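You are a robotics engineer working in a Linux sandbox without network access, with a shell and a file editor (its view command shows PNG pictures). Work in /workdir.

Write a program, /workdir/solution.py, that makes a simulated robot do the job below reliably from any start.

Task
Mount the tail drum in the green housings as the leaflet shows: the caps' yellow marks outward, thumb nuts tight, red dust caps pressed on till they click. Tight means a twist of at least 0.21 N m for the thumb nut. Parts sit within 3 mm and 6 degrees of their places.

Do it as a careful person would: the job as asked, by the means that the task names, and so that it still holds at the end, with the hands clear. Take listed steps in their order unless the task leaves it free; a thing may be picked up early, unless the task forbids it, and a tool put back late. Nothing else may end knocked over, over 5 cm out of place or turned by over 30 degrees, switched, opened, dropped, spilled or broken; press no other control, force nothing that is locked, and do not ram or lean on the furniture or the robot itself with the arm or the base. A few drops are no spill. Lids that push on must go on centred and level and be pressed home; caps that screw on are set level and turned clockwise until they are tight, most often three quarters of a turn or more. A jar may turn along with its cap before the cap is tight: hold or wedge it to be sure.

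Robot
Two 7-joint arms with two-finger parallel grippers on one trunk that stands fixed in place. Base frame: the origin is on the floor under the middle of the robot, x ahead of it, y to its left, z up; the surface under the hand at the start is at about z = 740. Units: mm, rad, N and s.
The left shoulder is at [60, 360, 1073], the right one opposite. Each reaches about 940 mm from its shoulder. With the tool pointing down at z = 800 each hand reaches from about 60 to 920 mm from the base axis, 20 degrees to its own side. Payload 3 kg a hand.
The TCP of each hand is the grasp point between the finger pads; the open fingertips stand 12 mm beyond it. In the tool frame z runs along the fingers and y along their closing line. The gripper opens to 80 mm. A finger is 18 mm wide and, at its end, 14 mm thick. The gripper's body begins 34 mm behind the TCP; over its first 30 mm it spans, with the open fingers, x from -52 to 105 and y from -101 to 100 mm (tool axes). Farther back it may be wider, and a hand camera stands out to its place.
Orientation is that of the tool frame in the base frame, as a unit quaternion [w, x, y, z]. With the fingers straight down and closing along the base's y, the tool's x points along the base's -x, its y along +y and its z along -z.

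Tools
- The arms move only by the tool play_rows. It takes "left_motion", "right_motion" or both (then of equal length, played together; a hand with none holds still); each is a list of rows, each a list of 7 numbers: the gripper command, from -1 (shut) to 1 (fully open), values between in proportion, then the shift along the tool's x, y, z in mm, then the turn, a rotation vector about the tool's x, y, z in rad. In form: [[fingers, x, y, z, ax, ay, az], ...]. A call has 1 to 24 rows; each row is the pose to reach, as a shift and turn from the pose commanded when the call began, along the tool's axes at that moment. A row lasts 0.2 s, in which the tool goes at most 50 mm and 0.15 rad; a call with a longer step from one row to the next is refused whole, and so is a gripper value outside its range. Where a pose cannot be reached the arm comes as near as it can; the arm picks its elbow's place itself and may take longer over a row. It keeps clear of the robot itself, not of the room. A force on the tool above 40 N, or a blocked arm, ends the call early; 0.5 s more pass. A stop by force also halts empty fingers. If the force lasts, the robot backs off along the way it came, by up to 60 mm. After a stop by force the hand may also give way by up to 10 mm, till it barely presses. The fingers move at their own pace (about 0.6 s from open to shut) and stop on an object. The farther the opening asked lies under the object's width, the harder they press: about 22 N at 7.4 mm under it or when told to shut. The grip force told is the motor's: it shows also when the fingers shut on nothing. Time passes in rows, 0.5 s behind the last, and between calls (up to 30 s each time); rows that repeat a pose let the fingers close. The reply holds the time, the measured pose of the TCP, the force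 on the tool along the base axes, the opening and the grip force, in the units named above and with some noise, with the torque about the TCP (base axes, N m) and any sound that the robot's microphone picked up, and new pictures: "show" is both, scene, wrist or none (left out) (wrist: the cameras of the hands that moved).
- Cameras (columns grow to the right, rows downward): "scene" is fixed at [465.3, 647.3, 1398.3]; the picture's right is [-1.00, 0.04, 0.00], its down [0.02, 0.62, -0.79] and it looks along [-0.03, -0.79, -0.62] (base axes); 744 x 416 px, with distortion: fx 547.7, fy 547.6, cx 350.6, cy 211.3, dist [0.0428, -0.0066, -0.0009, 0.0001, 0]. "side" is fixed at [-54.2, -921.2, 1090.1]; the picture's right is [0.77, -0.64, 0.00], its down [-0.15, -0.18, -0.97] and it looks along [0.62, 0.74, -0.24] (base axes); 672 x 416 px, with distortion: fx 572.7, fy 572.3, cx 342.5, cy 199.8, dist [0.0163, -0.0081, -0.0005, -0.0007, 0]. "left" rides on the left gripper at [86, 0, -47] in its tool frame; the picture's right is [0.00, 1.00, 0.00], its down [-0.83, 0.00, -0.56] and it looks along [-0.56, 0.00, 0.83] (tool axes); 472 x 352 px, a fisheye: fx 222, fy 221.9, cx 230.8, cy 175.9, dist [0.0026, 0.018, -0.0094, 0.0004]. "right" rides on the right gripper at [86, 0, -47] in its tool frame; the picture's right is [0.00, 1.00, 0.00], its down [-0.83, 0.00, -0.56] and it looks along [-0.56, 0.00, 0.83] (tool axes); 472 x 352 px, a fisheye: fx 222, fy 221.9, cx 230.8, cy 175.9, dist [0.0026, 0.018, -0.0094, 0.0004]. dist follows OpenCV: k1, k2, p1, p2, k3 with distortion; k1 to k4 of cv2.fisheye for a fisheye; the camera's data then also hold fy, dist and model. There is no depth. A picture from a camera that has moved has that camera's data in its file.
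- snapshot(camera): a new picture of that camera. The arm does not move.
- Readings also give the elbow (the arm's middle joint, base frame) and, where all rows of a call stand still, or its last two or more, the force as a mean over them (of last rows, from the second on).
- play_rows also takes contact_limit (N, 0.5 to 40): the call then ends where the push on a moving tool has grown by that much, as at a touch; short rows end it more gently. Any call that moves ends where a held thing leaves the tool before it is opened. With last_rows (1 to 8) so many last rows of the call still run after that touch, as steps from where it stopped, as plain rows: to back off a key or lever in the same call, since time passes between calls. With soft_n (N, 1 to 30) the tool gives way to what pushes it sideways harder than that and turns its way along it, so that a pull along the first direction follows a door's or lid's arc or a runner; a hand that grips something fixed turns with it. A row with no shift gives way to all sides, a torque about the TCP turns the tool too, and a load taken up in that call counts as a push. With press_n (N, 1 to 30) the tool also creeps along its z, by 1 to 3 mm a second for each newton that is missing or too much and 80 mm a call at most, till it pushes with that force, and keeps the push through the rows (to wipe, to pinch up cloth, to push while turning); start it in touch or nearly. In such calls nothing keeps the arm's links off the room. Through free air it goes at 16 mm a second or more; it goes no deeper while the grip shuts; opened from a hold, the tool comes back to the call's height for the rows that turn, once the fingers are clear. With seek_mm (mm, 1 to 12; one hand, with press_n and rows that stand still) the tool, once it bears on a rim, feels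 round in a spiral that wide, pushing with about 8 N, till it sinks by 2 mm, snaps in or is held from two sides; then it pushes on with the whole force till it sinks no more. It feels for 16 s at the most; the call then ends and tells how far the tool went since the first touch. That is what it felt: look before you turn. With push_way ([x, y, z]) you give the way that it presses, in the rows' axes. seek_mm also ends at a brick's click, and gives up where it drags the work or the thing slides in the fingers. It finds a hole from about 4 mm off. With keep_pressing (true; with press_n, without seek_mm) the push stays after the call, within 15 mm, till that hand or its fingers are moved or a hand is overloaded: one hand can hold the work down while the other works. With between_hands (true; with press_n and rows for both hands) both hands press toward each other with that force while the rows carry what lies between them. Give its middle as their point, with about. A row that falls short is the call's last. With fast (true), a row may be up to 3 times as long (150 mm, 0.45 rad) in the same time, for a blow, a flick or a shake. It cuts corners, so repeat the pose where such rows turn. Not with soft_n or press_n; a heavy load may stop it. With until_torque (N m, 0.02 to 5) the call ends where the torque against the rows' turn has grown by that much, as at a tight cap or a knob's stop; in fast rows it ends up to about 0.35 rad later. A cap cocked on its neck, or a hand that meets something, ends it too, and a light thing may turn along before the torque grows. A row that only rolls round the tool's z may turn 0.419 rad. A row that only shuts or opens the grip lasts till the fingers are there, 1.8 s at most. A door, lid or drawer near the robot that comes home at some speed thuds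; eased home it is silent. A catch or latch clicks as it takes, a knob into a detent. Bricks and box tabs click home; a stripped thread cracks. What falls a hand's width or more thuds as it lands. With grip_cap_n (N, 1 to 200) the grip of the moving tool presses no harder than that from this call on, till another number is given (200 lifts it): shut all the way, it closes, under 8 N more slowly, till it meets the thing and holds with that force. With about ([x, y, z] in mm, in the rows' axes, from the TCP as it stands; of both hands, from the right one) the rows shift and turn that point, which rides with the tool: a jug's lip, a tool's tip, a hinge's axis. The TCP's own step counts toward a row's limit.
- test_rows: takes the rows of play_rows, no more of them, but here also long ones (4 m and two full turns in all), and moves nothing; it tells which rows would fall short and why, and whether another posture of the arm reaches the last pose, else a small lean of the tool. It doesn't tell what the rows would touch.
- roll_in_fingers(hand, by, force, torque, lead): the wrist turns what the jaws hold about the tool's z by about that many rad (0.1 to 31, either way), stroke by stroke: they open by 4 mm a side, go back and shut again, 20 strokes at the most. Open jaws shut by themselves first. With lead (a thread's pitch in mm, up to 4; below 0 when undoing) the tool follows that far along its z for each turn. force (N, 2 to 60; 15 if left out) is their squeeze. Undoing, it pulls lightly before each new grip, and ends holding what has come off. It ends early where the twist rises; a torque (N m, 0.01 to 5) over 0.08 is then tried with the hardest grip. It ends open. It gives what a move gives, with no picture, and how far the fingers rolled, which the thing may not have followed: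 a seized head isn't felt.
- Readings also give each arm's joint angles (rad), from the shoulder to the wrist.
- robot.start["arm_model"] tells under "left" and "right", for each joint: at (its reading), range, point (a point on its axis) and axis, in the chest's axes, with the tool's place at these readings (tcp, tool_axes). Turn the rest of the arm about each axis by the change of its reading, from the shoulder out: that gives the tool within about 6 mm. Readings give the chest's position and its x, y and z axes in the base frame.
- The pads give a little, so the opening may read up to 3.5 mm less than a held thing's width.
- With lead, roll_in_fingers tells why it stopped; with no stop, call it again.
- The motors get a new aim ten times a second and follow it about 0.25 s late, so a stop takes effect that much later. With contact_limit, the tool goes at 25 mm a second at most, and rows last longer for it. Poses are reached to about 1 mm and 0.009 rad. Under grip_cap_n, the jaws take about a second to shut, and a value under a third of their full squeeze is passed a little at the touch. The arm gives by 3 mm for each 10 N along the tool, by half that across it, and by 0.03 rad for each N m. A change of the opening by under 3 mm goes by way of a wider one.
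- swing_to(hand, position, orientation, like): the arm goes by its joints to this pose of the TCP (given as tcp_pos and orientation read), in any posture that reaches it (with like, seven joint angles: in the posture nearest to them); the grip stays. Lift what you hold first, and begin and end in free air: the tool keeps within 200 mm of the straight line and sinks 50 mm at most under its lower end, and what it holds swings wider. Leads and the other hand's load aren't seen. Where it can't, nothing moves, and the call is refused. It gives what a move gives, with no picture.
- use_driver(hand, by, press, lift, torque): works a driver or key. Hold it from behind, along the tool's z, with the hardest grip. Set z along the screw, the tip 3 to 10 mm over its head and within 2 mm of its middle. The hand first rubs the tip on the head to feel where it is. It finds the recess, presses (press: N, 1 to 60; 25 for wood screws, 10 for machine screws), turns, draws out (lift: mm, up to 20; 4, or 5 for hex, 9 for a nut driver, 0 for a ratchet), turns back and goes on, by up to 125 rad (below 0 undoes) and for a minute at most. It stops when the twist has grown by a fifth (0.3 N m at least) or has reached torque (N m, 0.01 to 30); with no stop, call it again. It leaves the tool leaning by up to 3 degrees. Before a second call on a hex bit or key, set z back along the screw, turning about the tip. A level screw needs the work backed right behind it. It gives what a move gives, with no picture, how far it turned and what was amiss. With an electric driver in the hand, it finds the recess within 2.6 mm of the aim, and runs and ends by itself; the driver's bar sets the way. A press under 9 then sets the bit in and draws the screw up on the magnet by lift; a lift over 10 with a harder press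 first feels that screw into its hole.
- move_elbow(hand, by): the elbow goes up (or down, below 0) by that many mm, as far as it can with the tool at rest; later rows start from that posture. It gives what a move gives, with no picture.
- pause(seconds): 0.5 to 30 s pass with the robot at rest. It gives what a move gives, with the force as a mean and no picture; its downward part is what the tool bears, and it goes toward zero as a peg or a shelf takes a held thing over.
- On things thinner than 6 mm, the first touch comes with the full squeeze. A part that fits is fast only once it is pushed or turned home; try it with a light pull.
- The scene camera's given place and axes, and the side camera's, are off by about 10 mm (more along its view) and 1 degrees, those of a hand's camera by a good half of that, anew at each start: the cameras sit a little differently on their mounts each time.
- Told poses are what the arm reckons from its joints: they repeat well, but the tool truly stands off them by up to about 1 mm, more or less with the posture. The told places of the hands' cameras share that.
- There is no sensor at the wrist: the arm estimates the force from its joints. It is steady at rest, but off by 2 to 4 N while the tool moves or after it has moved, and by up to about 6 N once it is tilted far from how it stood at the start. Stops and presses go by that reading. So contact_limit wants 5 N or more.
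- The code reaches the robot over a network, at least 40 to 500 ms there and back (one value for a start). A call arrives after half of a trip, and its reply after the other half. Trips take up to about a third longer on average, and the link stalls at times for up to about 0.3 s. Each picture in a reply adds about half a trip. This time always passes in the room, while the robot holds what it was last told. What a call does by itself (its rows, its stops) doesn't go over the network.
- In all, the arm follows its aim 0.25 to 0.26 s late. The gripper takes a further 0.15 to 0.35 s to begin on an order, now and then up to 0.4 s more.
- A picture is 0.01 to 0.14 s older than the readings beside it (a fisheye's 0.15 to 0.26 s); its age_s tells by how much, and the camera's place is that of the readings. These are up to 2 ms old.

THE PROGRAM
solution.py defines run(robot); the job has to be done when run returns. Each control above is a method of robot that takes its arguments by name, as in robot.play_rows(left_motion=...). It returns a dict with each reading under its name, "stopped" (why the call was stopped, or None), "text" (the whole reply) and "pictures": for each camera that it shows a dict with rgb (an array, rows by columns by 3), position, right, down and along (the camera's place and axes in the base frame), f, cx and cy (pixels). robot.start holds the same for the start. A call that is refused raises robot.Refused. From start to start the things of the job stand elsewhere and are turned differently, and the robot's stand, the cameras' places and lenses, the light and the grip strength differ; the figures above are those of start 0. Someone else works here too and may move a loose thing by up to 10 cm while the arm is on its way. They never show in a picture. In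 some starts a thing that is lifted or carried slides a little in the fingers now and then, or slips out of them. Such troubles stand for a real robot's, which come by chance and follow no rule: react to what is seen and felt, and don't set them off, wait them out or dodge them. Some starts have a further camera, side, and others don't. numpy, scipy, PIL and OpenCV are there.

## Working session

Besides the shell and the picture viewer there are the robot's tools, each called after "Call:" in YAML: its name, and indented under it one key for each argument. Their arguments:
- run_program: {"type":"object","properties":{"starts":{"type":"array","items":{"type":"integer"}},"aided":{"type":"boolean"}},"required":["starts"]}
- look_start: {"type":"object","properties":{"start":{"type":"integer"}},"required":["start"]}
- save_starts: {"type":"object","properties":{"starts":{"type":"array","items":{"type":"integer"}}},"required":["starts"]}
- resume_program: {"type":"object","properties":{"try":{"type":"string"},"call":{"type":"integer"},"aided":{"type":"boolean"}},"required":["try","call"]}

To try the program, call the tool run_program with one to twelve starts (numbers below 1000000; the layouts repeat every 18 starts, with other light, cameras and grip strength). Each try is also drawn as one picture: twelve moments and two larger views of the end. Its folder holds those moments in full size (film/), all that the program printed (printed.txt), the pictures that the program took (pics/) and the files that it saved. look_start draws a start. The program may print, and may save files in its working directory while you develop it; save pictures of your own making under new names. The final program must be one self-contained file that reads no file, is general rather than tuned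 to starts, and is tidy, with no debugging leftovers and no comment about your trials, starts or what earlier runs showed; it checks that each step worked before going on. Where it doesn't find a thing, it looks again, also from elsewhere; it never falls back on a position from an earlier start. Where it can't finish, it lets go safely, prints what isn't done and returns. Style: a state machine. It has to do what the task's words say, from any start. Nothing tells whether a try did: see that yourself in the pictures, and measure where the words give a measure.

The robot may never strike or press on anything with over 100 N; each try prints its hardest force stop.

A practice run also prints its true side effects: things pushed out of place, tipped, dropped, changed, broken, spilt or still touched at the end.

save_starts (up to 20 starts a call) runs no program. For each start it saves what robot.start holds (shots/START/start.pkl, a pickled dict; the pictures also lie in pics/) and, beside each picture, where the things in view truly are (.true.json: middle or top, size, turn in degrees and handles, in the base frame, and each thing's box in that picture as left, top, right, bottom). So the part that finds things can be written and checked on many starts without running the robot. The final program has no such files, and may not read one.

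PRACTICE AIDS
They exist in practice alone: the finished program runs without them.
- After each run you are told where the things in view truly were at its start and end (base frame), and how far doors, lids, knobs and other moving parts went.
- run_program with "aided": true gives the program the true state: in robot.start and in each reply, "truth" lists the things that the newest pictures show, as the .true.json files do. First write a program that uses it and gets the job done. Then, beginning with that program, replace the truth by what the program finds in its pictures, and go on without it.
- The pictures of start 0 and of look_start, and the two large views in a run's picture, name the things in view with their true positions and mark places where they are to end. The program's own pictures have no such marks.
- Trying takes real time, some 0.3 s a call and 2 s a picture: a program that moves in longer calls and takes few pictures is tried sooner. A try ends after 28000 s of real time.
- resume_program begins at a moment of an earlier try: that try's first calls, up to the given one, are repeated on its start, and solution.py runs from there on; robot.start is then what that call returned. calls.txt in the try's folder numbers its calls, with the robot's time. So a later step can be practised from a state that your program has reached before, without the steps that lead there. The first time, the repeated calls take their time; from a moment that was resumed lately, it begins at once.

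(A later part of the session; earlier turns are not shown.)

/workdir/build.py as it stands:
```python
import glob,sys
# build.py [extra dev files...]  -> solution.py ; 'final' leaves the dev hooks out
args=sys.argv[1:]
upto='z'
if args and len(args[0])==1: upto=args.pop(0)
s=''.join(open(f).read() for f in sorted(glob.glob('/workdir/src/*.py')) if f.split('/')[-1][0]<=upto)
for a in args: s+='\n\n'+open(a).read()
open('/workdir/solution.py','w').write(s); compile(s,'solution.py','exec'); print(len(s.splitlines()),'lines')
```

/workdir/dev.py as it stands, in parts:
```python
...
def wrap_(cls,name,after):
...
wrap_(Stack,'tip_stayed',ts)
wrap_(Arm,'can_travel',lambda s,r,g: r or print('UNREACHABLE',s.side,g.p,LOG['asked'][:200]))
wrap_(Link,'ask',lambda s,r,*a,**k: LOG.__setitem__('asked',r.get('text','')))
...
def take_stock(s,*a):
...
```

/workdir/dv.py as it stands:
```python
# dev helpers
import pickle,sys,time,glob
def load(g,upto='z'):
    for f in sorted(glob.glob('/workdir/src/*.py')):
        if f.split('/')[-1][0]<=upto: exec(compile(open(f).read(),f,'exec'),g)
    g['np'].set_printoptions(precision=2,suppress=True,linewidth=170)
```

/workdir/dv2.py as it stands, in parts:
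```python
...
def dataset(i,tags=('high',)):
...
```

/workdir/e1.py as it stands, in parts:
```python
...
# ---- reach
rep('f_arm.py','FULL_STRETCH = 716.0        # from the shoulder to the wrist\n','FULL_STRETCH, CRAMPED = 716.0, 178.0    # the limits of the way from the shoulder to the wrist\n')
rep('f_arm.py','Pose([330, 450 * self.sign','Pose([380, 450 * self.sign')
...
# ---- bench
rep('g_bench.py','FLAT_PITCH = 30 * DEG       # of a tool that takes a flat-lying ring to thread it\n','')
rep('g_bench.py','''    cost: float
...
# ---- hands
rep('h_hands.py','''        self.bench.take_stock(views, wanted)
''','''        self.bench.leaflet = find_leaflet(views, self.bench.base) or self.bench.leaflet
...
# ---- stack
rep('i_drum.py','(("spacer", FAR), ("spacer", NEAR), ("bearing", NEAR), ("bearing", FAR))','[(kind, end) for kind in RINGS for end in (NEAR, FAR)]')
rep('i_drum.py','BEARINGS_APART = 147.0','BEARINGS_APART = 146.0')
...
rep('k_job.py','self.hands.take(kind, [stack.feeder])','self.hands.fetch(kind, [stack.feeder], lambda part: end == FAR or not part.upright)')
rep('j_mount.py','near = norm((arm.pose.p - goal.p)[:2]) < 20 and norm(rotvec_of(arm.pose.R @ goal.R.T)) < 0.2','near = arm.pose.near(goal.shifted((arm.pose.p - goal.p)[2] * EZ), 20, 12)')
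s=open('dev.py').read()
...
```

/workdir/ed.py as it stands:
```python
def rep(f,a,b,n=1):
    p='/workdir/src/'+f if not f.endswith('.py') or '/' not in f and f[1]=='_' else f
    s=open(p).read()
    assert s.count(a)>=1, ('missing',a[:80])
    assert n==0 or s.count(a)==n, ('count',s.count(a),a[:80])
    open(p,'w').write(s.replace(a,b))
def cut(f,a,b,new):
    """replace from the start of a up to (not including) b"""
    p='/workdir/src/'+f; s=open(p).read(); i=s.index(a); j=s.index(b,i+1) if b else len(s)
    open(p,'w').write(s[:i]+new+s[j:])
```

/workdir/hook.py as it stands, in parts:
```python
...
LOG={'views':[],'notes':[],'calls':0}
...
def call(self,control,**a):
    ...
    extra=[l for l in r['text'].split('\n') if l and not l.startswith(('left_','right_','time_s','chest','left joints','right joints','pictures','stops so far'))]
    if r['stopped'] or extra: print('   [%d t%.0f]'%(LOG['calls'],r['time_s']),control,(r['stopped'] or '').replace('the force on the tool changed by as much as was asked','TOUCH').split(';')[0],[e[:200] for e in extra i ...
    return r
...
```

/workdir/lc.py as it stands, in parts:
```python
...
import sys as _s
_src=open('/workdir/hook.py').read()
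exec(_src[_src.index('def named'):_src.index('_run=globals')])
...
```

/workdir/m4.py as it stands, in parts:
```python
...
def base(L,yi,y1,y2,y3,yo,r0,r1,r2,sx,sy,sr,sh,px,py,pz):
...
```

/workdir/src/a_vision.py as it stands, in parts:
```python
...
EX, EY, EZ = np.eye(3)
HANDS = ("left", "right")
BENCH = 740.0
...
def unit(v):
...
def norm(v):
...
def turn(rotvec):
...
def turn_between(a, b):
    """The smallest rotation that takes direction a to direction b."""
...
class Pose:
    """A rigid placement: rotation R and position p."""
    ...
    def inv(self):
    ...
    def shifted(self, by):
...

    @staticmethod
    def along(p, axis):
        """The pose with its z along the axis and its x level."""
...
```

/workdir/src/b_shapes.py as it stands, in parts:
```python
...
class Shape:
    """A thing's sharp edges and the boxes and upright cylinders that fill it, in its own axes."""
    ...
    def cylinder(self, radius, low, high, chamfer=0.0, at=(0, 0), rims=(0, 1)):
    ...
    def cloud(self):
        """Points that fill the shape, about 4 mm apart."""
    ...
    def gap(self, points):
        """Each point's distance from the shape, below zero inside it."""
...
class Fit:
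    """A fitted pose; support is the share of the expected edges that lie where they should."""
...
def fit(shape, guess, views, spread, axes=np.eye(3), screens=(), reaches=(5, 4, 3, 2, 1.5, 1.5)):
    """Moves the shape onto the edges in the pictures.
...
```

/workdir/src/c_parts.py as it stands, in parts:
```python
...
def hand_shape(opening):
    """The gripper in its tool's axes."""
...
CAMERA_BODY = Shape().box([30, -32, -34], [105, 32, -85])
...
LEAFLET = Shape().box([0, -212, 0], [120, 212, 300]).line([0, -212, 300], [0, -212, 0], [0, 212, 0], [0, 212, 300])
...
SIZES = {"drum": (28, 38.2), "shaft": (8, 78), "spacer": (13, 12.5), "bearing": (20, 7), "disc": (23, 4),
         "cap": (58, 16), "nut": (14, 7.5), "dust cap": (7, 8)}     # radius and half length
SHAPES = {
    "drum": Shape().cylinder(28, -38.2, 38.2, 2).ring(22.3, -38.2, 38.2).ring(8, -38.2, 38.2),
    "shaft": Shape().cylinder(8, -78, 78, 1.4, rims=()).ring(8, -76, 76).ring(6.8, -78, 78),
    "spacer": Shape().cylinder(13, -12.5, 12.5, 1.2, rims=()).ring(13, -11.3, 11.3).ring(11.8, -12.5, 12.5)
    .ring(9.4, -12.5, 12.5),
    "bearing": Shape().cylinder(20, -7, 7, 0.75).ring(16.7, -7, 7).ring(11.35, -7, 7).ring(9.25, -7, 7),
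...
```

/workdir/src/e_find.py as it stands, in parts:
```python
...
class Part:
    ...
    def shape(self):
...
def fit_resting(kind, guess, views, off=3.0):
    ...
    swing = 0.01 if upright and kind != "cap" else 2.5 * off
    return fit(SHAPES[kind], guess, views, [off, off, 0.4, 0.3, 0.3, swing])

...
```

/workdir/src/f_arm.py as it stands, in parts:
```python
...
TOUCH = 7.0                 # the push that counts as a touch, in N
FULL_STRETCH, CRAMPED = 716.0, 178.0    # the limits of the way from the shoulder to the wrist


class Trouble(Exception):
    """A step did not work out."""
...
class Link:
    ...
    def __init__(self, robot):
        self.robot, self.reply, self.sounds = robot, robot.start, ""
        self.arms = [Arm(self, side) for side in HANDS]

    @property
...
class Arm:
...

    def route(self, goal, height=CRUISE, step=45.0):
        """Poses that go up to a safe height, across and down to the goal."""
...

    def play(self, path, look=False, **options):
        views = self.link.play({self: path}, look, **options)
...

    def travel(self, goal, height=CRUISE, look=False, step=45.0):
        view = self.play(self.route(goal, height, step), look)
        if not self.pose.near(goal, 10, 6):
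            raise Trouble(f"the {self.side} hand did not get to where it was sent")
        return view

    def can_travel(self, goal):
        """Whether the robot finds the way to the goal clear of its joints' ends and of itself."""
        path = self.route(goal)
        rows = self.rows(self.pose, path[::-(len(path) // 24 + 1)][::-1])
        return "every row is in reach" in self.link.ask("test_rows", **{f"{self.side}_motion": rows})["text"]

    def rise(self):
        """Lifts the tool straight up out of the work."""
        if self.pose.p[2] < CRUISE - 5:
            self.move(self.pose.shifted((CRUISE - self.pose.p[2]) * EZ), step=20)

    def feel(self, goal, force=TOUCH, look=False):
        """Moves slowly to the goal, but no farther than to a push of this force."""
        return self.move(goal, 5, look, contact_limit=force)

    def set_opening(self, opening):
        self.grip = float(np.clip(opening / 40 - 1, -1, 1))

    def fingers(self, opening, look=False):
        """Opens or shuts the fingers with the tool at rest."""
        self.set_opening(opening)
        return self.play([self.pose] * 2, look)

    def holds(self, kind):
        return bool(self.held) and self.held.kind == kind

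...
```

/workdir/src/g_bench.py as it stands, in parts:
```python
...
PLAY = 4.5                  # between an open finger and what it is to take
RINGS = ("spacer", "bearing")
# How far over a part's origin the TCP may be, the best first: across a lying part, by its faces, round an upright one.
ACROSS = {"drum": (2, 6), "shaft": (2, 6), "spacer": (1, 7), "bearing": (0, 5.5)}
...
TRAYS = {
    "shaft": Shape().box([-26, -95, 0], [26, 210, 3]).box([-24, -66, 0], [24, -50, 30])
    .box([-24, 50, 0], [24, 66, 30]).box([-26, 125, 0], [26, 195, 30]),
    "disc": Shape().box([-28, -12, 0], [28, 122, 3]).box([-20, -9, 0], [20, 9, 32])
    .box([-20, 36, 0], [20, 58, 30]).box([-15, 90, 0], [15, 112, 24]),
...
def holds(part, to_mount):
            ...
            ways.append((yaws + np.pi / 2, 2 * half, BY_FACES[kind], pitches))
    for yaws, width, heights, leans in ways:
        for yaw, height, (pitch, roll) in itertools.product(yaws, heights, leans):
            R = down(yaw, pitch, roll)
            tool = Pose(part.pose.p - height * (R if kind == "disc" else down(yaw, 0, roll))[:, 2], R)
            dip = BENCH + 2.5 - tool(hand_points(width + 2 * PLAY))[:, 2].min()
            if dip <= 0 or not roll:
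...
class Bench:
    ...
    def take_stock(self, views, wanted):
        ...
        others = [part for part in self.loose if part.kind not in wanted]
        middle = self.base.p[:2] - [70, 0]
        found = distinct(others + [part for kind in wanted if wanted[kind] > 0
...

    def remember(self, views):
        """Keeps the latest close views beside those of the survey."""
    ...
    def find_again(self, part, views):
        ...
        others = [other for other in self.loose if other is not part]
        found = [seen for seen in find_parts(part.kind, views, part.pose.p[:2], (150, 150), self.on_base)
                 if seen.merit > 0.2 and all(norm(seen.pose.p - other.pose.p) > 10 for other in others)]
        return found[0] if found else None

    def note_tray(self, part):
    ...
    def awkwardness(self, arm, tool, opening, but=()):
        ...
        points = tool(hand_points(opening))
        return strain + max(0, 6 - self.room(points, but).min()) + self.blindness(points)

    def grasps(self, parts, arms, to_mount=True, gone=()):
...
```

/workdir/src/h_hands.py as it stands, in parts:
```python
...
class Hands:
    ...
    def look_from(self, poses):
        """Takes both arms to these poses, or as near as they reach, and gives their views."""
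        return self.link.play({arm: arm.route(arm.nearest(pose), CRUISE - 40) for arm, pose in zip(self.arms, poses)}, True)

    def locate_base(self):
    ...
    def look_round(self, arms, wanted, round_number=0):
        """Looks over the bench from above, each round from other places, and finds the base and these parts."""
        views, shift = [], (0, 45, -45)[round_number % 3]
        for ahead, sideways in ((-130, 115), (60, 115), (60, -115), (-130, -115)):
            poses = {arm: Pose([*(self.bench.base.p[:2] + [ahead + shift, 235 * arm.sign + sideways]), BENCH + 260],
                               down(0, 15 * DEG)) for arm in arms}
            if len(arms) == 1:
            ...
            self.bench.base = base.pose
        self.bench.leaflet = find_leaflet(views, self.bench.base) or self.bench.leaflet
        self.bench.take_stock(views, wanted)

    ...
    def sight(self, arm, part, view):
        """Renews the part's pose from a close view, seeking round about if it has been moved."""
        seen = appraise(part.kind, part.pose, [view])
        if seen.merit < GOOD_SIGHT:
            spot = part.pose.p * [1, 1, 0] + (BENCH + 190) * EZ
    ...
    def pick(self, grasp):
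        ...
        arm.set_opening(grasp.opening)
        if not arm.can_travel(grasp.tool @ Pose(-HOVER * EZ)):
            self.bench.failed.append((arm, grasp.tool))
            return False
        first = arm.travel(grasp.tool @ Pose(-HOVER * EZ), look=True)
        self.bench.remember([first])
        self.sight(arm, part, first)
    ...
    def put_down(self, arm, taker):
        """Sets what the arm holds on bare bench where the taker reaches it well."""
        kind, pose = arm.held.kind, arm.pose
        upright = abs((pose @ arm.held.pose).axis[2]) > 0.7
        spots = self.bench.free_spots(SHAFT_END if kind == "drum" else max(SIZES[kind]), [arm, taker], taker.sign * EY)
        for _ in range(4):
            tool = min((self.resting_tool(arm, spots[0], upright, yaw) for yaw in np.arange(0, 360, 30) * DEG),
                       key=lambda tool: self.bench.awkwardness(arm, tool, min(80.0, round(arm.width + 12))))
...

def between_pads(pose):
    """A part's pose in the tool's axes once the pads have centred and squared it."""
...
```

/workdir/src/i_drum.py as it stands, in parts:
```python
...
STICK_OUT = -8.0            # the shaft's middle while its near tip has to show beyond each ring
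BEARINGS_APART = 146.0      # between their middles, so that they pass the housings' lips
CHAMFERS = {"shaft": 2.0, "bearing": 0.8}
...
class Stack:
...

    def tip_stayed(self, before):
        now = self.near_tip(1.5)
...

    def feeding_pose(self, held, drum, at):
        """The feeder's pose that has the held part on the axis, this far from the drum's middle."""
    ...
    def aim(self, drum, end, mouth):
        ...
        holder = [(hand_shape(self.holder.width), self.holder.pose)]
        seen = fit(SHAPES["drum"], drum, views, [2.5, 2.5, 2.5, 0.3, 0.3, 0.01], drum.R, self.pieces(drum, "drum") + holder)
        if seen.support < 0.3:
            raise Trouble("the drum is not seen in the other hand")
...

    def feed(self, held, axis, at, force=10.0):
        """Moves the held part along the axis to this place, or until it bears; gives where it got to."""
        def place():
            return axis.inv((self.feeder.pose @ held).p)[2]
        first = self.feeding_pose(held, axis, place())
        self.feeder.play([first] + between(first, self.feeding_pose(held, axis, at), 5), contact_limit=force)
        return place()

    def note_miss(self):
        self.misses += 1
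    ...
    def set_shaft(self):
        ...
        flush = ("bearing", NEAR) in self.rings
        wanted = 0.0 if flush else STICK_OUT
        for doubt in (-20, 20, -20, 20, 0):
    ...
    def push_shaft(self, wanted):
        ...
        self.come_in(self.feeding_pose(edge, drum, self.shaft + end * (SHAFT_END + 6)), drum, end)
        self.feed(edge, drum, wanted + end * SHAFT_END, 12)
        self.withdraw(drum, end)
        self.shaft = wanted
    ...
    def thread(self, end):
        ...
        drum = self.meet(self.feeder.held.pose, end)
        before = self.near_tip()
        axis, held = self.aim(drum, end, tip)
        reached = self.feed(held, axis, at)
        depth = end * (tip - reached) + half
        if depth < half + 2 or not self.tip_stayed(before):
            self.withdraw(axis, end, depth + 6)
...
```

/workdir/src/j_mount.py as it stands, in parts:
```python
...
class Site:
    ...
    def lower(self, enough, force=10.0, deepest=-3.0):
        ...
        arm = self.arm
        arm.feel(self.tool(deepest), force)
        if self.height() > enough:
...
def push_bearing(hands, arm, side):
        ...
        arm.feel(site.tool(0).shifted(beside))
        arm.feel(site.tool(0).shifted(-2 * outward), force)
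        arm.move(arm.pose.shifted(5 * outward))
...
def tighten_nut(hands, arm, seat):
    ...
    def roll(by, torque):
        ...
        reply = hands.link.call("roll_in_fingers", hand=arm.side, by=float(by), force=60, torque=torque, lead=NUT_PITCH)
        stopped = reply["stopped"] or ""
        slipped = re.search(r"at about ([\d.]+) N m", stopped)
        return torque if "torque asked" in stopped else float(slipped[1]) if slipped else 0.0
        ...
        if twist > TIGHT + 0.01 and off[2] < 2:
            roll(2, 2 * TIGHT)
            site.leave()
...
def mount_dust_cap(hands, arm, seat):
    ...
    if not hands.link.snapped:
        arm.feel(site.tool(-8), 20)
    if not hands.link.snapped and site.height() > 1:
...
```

```bash
cd /workdir; python - <<'E'
from ed import rep,cut
# --- arm: posture, leaflet, feel
rep('f_arm.py','''FULL_STRETCH, CRAMPED = 716.0, 178.0    # the limits of the way from the shoulder to the wrist
''','''FULL_STRETCH, CRAMPED = 716.0, 178.0    # the limits of the way from the shoulder to the wrist
UPRIGHT_POSTURE = [0.0, -0.2, 0.0, 2.4, 0.0, 1.0, 0.0]
HAND_BODY = np.vstack([hand_shape(40.0).cloud[::23], CAMERA_BODY.cloud[::11], Shape().cylinder(50, -230, -110).cloud[::47]])
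''')
rep('f_arm.py','''        self.arms = [Arm(self, side) for side in HANDS]
''','''        self.arms, self.leaflet = [Arm(self, side) for side in HANDS], None
''')
cut('f_arm.py','    def route(self, goal','    def play(self, path, look','''    def leaflet_gap(self, tools):
        """How near the hand comes to the leaflet in these poses."""
        leaflet = self.link.leaflet
        return min(LEAFLET.gap((leaflet.inv @ tool)(HAND_BODY)).min() for tool in tools) if leaflet else np.inf

    def route(self, goal, height=CRUISE, step=45.0):
        """Poses that go up to a safe height, across and down to the goal; higher if the leaflet is in the way."""
        start = self.pose
        for top in height + np.array([0, 40, 80, 120]):
            rise, above = (tool.shifted(EZ * max(0, top - tool.p[2])) for tool in (start, goal))
            across = self.way(rise, above, step)
            if self.leaflet_gap(across) > min(20, self.leaflet_gap([rise, above]) - 3):
                break
        return between(start, rise, step) * int(top > start.p[2]) + across + between(above, goal, step) * int(top > goal.p[2])

    def unwind(self):
        """Sets the elbow upright again, up in free air, once the first and third joints have crept round."""
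        joints = self.reading("joint angles")
        if abs(joints[0] - joints[2]) > 1.1 and self.pose.axis[2] < -0.85 and not self.holds("drum"):
            self.rise(CRUISE + 50)
            orientation = np.roll(Rotation.from_matrix(self.pose.R).as_quat(), 1)
            with suppress(Trouble):
                self.link.call("swing_to", hand=self.side, position=self.pose.p.tolist(),
                               orientation=orientation.tolist(), like=UPRIGHT_POSTURE[:6] + [float(joints[6])])

''')
cut('f_arm.py','    def travel(self, goal','    def set_opening','''    def travel(self, goal, height=CRUISE, look=False, step=45.0):
        self.unwind()
        view = self.play(self.route(goal, height, step), look)
        if not self.pose.near(goal, 10, 6):
            raise Trouble(f"the {self.side} hand did not get to where it was sent")
        return view

    def can_go(self, path):
        """Whether the robot finds this way clear of its joints' ends and of itself."""
        rows = self.rows(self.pose, path[::-(len(path) // 24 + 1)][::-1])
        return "every row is in reach" in self.link.ask("test_rows", **{f"{self.side}_motion": rows})["text"]

    def rise(self, height=CRUISE):
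        """Lifts the tool straight up out of the work."""
        if self.pose.p[2] < height - 5:
            self.move(self.pose.shifted((height - self.pose.p[2]) * EZ), step=25)

    def feel(self, goal, force=TOUCH, look=False, slack=3.0):
        """Moves slowly to the goal, but no farther than to a push of this force.

        The force is only estimated, so a stop well short of the goal counts when it comes twice at the same place.
        """
        left = np.inf
        while True:
            view = self.move(goal, 5, look, contact_limit=force)
            was, left = left, norm(goal.p - self.pose.p)
            if not self.link.reply["stopped"] or left < slack or was - left < 1.5:
                return view
            self.move(self.pose.shifted(3 * unit(self.pose.p - goal.p)))

''')
# --- bench
rep('g_bench.py','''RINGS = ("spacer", "bearing")
''','''TRAY_FLOOR = 4.0
RINGS = ("spacer", "bearing")
''')
rep('g_bench.py','[26, 210, 3]','[26, 210, TRAY_FLOOR]')
rep('g_bench.py','[28, 122, 3]','[28, 122, TRAY_FLOOR]')
rep('g_bench.py','''    for yaws, width, heights, leans in ways:
''','''    floor = min(part.pose(part.shape.cloud)[:, 2].min(), BENCH + TRAY_FLOOR)
    for yaws, width, heights, leans in ways:
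''')
rep('g_bench.py','dip = BENCH + 2.5 - tool','dip = max(floor, BENCH) + 2.5 - tool')
cut('g_bench.py','        middle = self.base.p[:2] - [70, 0]','    def remember','''        middle = self.base.p[:2] - [20, 0]
        found = distinct(others + [part for kind in wanted if wanted[kind] > 0
                                   for part in find_parts(kind, views, middle, (335, 500), self.on_base)])
        found = [part for kind in wanted for part in
                 [part for part in found if part.kind == kind and part.merit > 0.12][:wanted[kind]]]
        for part in found:
            self.note_tray(part)
        self.loose = others + [self.settled(part, views) for part in found]

    def settled(self, part, views):
        """The part as it fits best on the bench or, if it is close to one, on a tray's floor."""
        foot, near = part.pose.p * [1, 1, 0] + BENCH * EZ, best_views(views, part.pose.p)
        if not near or part.kind in ("drum", *TRAYS) or all(tray.gap(place.inv(foot)) > 15 for tray, place in self.trays):
            return part
        ray = near[0].pose.p - part.pose.p
        raised = appraise(part.kind, part.pose.shifted(TRAY_FLOOR * ray / ray[2]), near)
        return raised if raised.merit > part.merit else part

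''')
rep('g_bench.py','''        found = [seen for seen in find_parts(part.kind, views, part.pose.p[:2], (150, 150), self.on_base)
                 if seen.merit > 0.2 and all(norm(seen.pose.p - other.pose.p) > 10 for other in others)]
        return found[0] if found else None
''','''        found = [self.settled(seen, views) for seen in find_parts(part.kind, views, part.pose.p[:2], (150, 150), self.on_base)
                 if all(norm(seen.pose.p - other.pose.p) > 10 for other in others)]
        return max((seen for seen in found if seen.merit > 0.2), key=lambda seen: seen.merit, default=None)
''')
rep('g_bench.py','''        return strain + max(0, 6 - self.room(points, but).min()) + self.blindness(points)
''','''        leaflet = max(0, 12 - arm.leaflet_gap([tool, tool @ Pose(-HOVER * EZ)]))
        return strain + max(leaflet, 6 - self.room(points, but).min()) + self.blindness(points)
''')
# --- find: wider reach
rep('e_find.py','''    return fit(SHAPES[kind], guess, views, [off, off, 0.4, 0.3, 0.3, swing])''','''    reaches = [reach for reach in (9, 7, 5, 4, 3, 2, 1.5, 1.5) if reach < 2 * off]
    return fit(SHAPES[kind], guess, views, [off, off, 0.4, 0.3, 0.3, swing], reaches=reaches)''')
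# --- hands
rep('h_hands.py','''        return self.link.play({arm: arm.route(arm.nearest(pose), CRUISE - 40) for arm, pose in zip(self.arms, poses)}, True)
''','''        return self.link.play({arm: arm.route(arm.nearest(pose), CRUISE - 40) for arm, pose in zip(self.arms, poses)}, True)
''')
rep('h_hands.py','''        views, shift = [], (0, 45, -45)[round_number % 3]
''','''        views, shift = [], (0, 45, -45)[round_number % 3]
        for arm in arms:
            arm.unwind()
''')
rep('h_hands.py','''        self.bench.leaflet = find_leaflet(views, self.bench.base) or self.bench.leaflet
''','''        self.bench.leaflet = self.link.leaflet = find_leaflet(views, self.bench.base) or self.bench.leaflet
''')
rep('h_hands.py','''        seen = appraise(part.kind, part.pose, [view])
        if seen.merit < GOOD_SIGHT:''','''        seen = max((appraise(part.kind, part.pose, [view], off) for off in (3, 5)), key=lambda seen: seen.merit)
        if seen.merit < GOOD_SIGHT:''')
rep('h_hands.py','''        if not arm.can_travel(grasp.tool @ Pose(-HOVER * EZ)):
            self.bench.failed.append((arm, grasp.tool))
            return False
        first = arm.travel(grasp.tool @ Pose(-HOVER * EZ), look=True)
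''','''        arm.unwind()
        hover = grasp.tool @ Pose(-HOVER * EZ)
        if not arm.can_go(arm.route(hover) + [grasp.tool]):
            self.bench.failed.append((arm, grasp.tool))
            return False
        first = arm.travel(hover, look=True)
''')
rep('h_hands.py','''        kind, pose = arm.held.kind, arm.pose
        upright = abs((pose @ arm.held.pose).axis[2]) > 0.7
''','''        kind = arm.held.kind
''')
rep('h_hands.py','self.resting_tool(arm, spots[0], upright, yaw)','resting_tool(arm.held, spots[0], yaw)')
cut('h_hands.py','''    @staticmethod
    def resting_tool''','def between_pads','''
def resting_tool(held, spot, yaw):
    """The tool's pose, pointing about down and turned by this yaw, in which what it holds rests level on the spot."""
    axis = DOWN @ held.pose.axis
    flat = np.sign(axis[2]) * EZ if held.upright else unit(axis * [1, 1, 0])
    R = turn(yaw * EZ) @ turn_between(axis, flat) @ DOWN
    below = (Pose(R=R) @ held.pose)(held.shape.cloud)[:, 2].min()
    return Pose(spot - R @ held.pose.p * [1, 1, 0] - below * EZ, R)


''')
# --- drum
rep('i_drum.py','''        seen = fit(SHAPES["drum"], drum, views, [2.5, 2.5, 2.5, 0.3, 0.3, 0.01], drum.R, self.pieces(drum, "drum") + holder)
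''','''        seen = Fit(drum, 0.0, 0)
        for _ in range(2):
            seen = fit(SHAPES["drum"], seen.pose, views, [2.5, 2.5, 2.5, 0.2, 0.2, 0.01], drum.R,
                       self.pieces(seen.pose, "drum") + holder)
''')
cut('i_drum.py','    def tip_stayed','    def feeding_pose','''    def tip_stayed(self, earlier):
        now = self.near_tip(1.5)
        return max(likeness(before, now[k:k + len(before)]) for before in earlier for k in range(len(now) - len(before) + 1)) > 0.7

''')
cut('i_drum.py','    def feed(self','    def note_miss','''    def feed(self, held, axis, at, force=10.0):
        """Moves the held part along the axis to this place, or until it bears; gives where it got to."""
        self.feeder.feel(self.feeding_pose(held, axis, at), force, slack=4)
        return axis.inv((self.feeder.pose @ held).p)[2]

''')
rep('i_drum.py','''BEARINGS_APART = 146.0''','''FLUSH = 0.8                 # the shaft's middle when its near tip is flush with the bearing
BEARINGS_APART = 146.0''')
rep('i_drum.py','wanted = 0.0 if flush else STICK_OUT','wanted = FLUSH if flush else STICK_OUT')
rep('i_drum.py','''        self.feed(edge, drum, wanted + end * SHAFT_END, 12)
''','''        self.feed(edge, drum, wanted + end * (SHAFT_END - 1.5 * (wanted == FLUSH)), 10)
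''')
rep('i_drum.py','''        before = self.near_tip()
        axis, held = self.aim(drum, end, tip)
''','''        earlier = [self.near_tip()]
        axis, held = self.aim(drum, end, tip)
        earlier.append(self.near_tip())
''')
rep('i_drum.py','if depth < half + 2 or not self.tip_stayed(before):','if depth < half + 1 or not self.tip_stayed(earlier):')
# --- mount
rep('j_mount.py','arm.feel(self.tool(deepest), force)','arm.feel(self.tool(deepest), force, slack=enough - deepest)')
rep('j_mount.py','''        stopped = reply["stopped"] or ""
''','''        arm.set_opening(2 * (SIZES["nut"][0] + PLAY))
        stopped = reply["stopped"] or ""
''')
rep('j_mount.py','roll(2, 2 * TIGHT)','roll(1.2, 2 * TIGHT)')
rep('j_mount.py','arm.feel(site.tool(0).shifted(-2 * outward), force)','arm.feel(site.tool(0).shifted(-2 * outward), force, slack=5)')
rep('j_mount.py','arm.feel(site.tool(-8), 20)','arm.feel(site.tool(-8), 20, slack=10)')
E
head -30 src/a_vision.py; sed -n '1,58p' src/b_shapes.py | grep -n 'def \|class '
```

```text
"""Mounts the conveyor tail drum in its housings with two arms and the hand cameras."""
import itertools
import re
from dataclasses import dataclass
from enum import Enum
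from functools import cached_property, lru_cache

import cv2
import numpy as np
from scipy import ndimage
from scipy.optimize import least_squares
from scipy.spatial.transform import Rotation

DEG = np.pi / 180
EX, EY, EZ = np.eye(3)
HANDS = ("left", "right")
BENCH = 740.0


# ---------------------------------------------------------------- geometry

def unit(v):
    v = np.asarray(v, float)
    return v / (np.linalg.norm(v, axis=-1, keepdims=True) + 1e-12)


def norm(v):
    return float(np.linalg.norm(v))


5:class Shape:
8:    def __init__(self):
12:    def _add(self, points, tangents):
17:    def line(self, *corners):
23:    def arc(self, centre, radius, u=EX, v=EY, start=0.0, end=2 * np.pi):
29:    def box(self, low, high):
34:    def cylinder(self, radius, low, high, chamfer=0.0, at=(0, 0), rims=(0, 1)):
42:    def ring(self, radius, *heights):
47:    def blocks(self, eye, points, shrink=0.35):
```

```bash
cd /workdir; python - <<'E'
from ed import rep
rep('a_vision.py','import re\n','import re\nfrom contextlib import suppress\n')
rep('/workdir/dev.py',"wrap_(Arm,'can_travel',lambda s,r,g: r or print('UNREACHABLE',s.side,g.p,LOG['asked'][:200]))","wrap_(Arm,'can_go',lambda s,r,g: r or print('UNREACHABLE',s.side,g[-1].p,re.sub(r'hand would fall short: row[ 0-9,]*','',LOG['asked'])[:200]))")
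rep('/workdir/hook.py',"    if r['stopped'] or extra: print(","    if r['stopped'] or extra or control=='swing_to': print(")
E
cat > td2.py <<'E'
from dv import *; load(globals()); exec(open('dv2.py').read())
print(len(HAND_BODY))
for i in eval(sys.argv[1]):
    V,T=dataset(i); t=time.time()
    b=Bench(find_base(V).pose); b.take_stock(V,COUNTS); out=[]
    for k,q in T:
        ps=b.lying(k); p=min(ps,key=lambda p:norm(q.p-p.pose.p)) if ps else None
        if p is None or norm(q.p-p.pose.p)>3.5 or p.merit<0.35: out.append('%s %s %s'%(k,q.p.round(),p and ((p.pose.p-q.p).round(1),round(p.merit,2))))
    print(i,len(b.loose),out,'%.0fs'%(time.time()-t),flush=True)
E
(python td2.py "range(0,9)" > /tmp/a.txt 2>&1 &); python td2.py "range(9,18)"; sleep 5; cat /tmp/a.txt
```

```text
2276
9 16 [] 9s
10 16 [] 9s
11 16 [] 9s
12 16 ['bearing [ 531. -403.  760.] (array([ 1.7, -3.1,  0. ]), 0.42)', 'nut [ 650. -285.  747.] (array([ 2.5, -2.9,  0.5]), 0.55)'] 9s
13 16 ['bearing [452. 381. 760.] (array([ 0.3, -1.5,  0. ]), 0.34)', 'nut [782. 247. 747.] (array([ 0.3, -4. ,  0.6]), 0.54)', 'nut [724.  96. 747.] (array([-0.3, -3.7,  0.5]), 0.48)'] 9s
14 16 [] 9s
15 16 [] 9s
16 16 [] 9s
17 16 [] 9s
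2276
0 16 [] 9s
1 16 ['nut [ 828. -405.  747.] (array([ 2.7, -3. ,  0.5]), 0.5)', 'nut [ 774. -347.  747.] (array([ 3.5, -2.2,  0.5]), 0.5)'] 9s
2 16 ['drum [602. 426. 768.] (array([ 0.3,  4.3, -0. ]), 0.48)'] 9s
3 16 ['bearing [471. 337. 751.] (array([ 1.1, -0.2,  0. ]), 0.31)', 'spacer [ 733. -204.  753.] (array([4.3, 0.5, 0.1]), 0.57)', 'dust cap [ 754. -196.  748.] (array([ 5.2, -0.3, -0. ]), 0.15)'] 9s
4 16 [] 9s
5 16 [] 9s
6 16 ['spacer [ 310. -111.  753.] (array([-2.9,  3.1,  0.1]), 0.46)'] 9s
7 16 [] 9s
8 16 ['dust cap [668. -30. 748.] (array([ 2.3, -2.9,  0.1]), 0.66)'] 9s
```

```bash
cd /workdir; python build.py hook.py dev.py
```

```text
2233 lines
```

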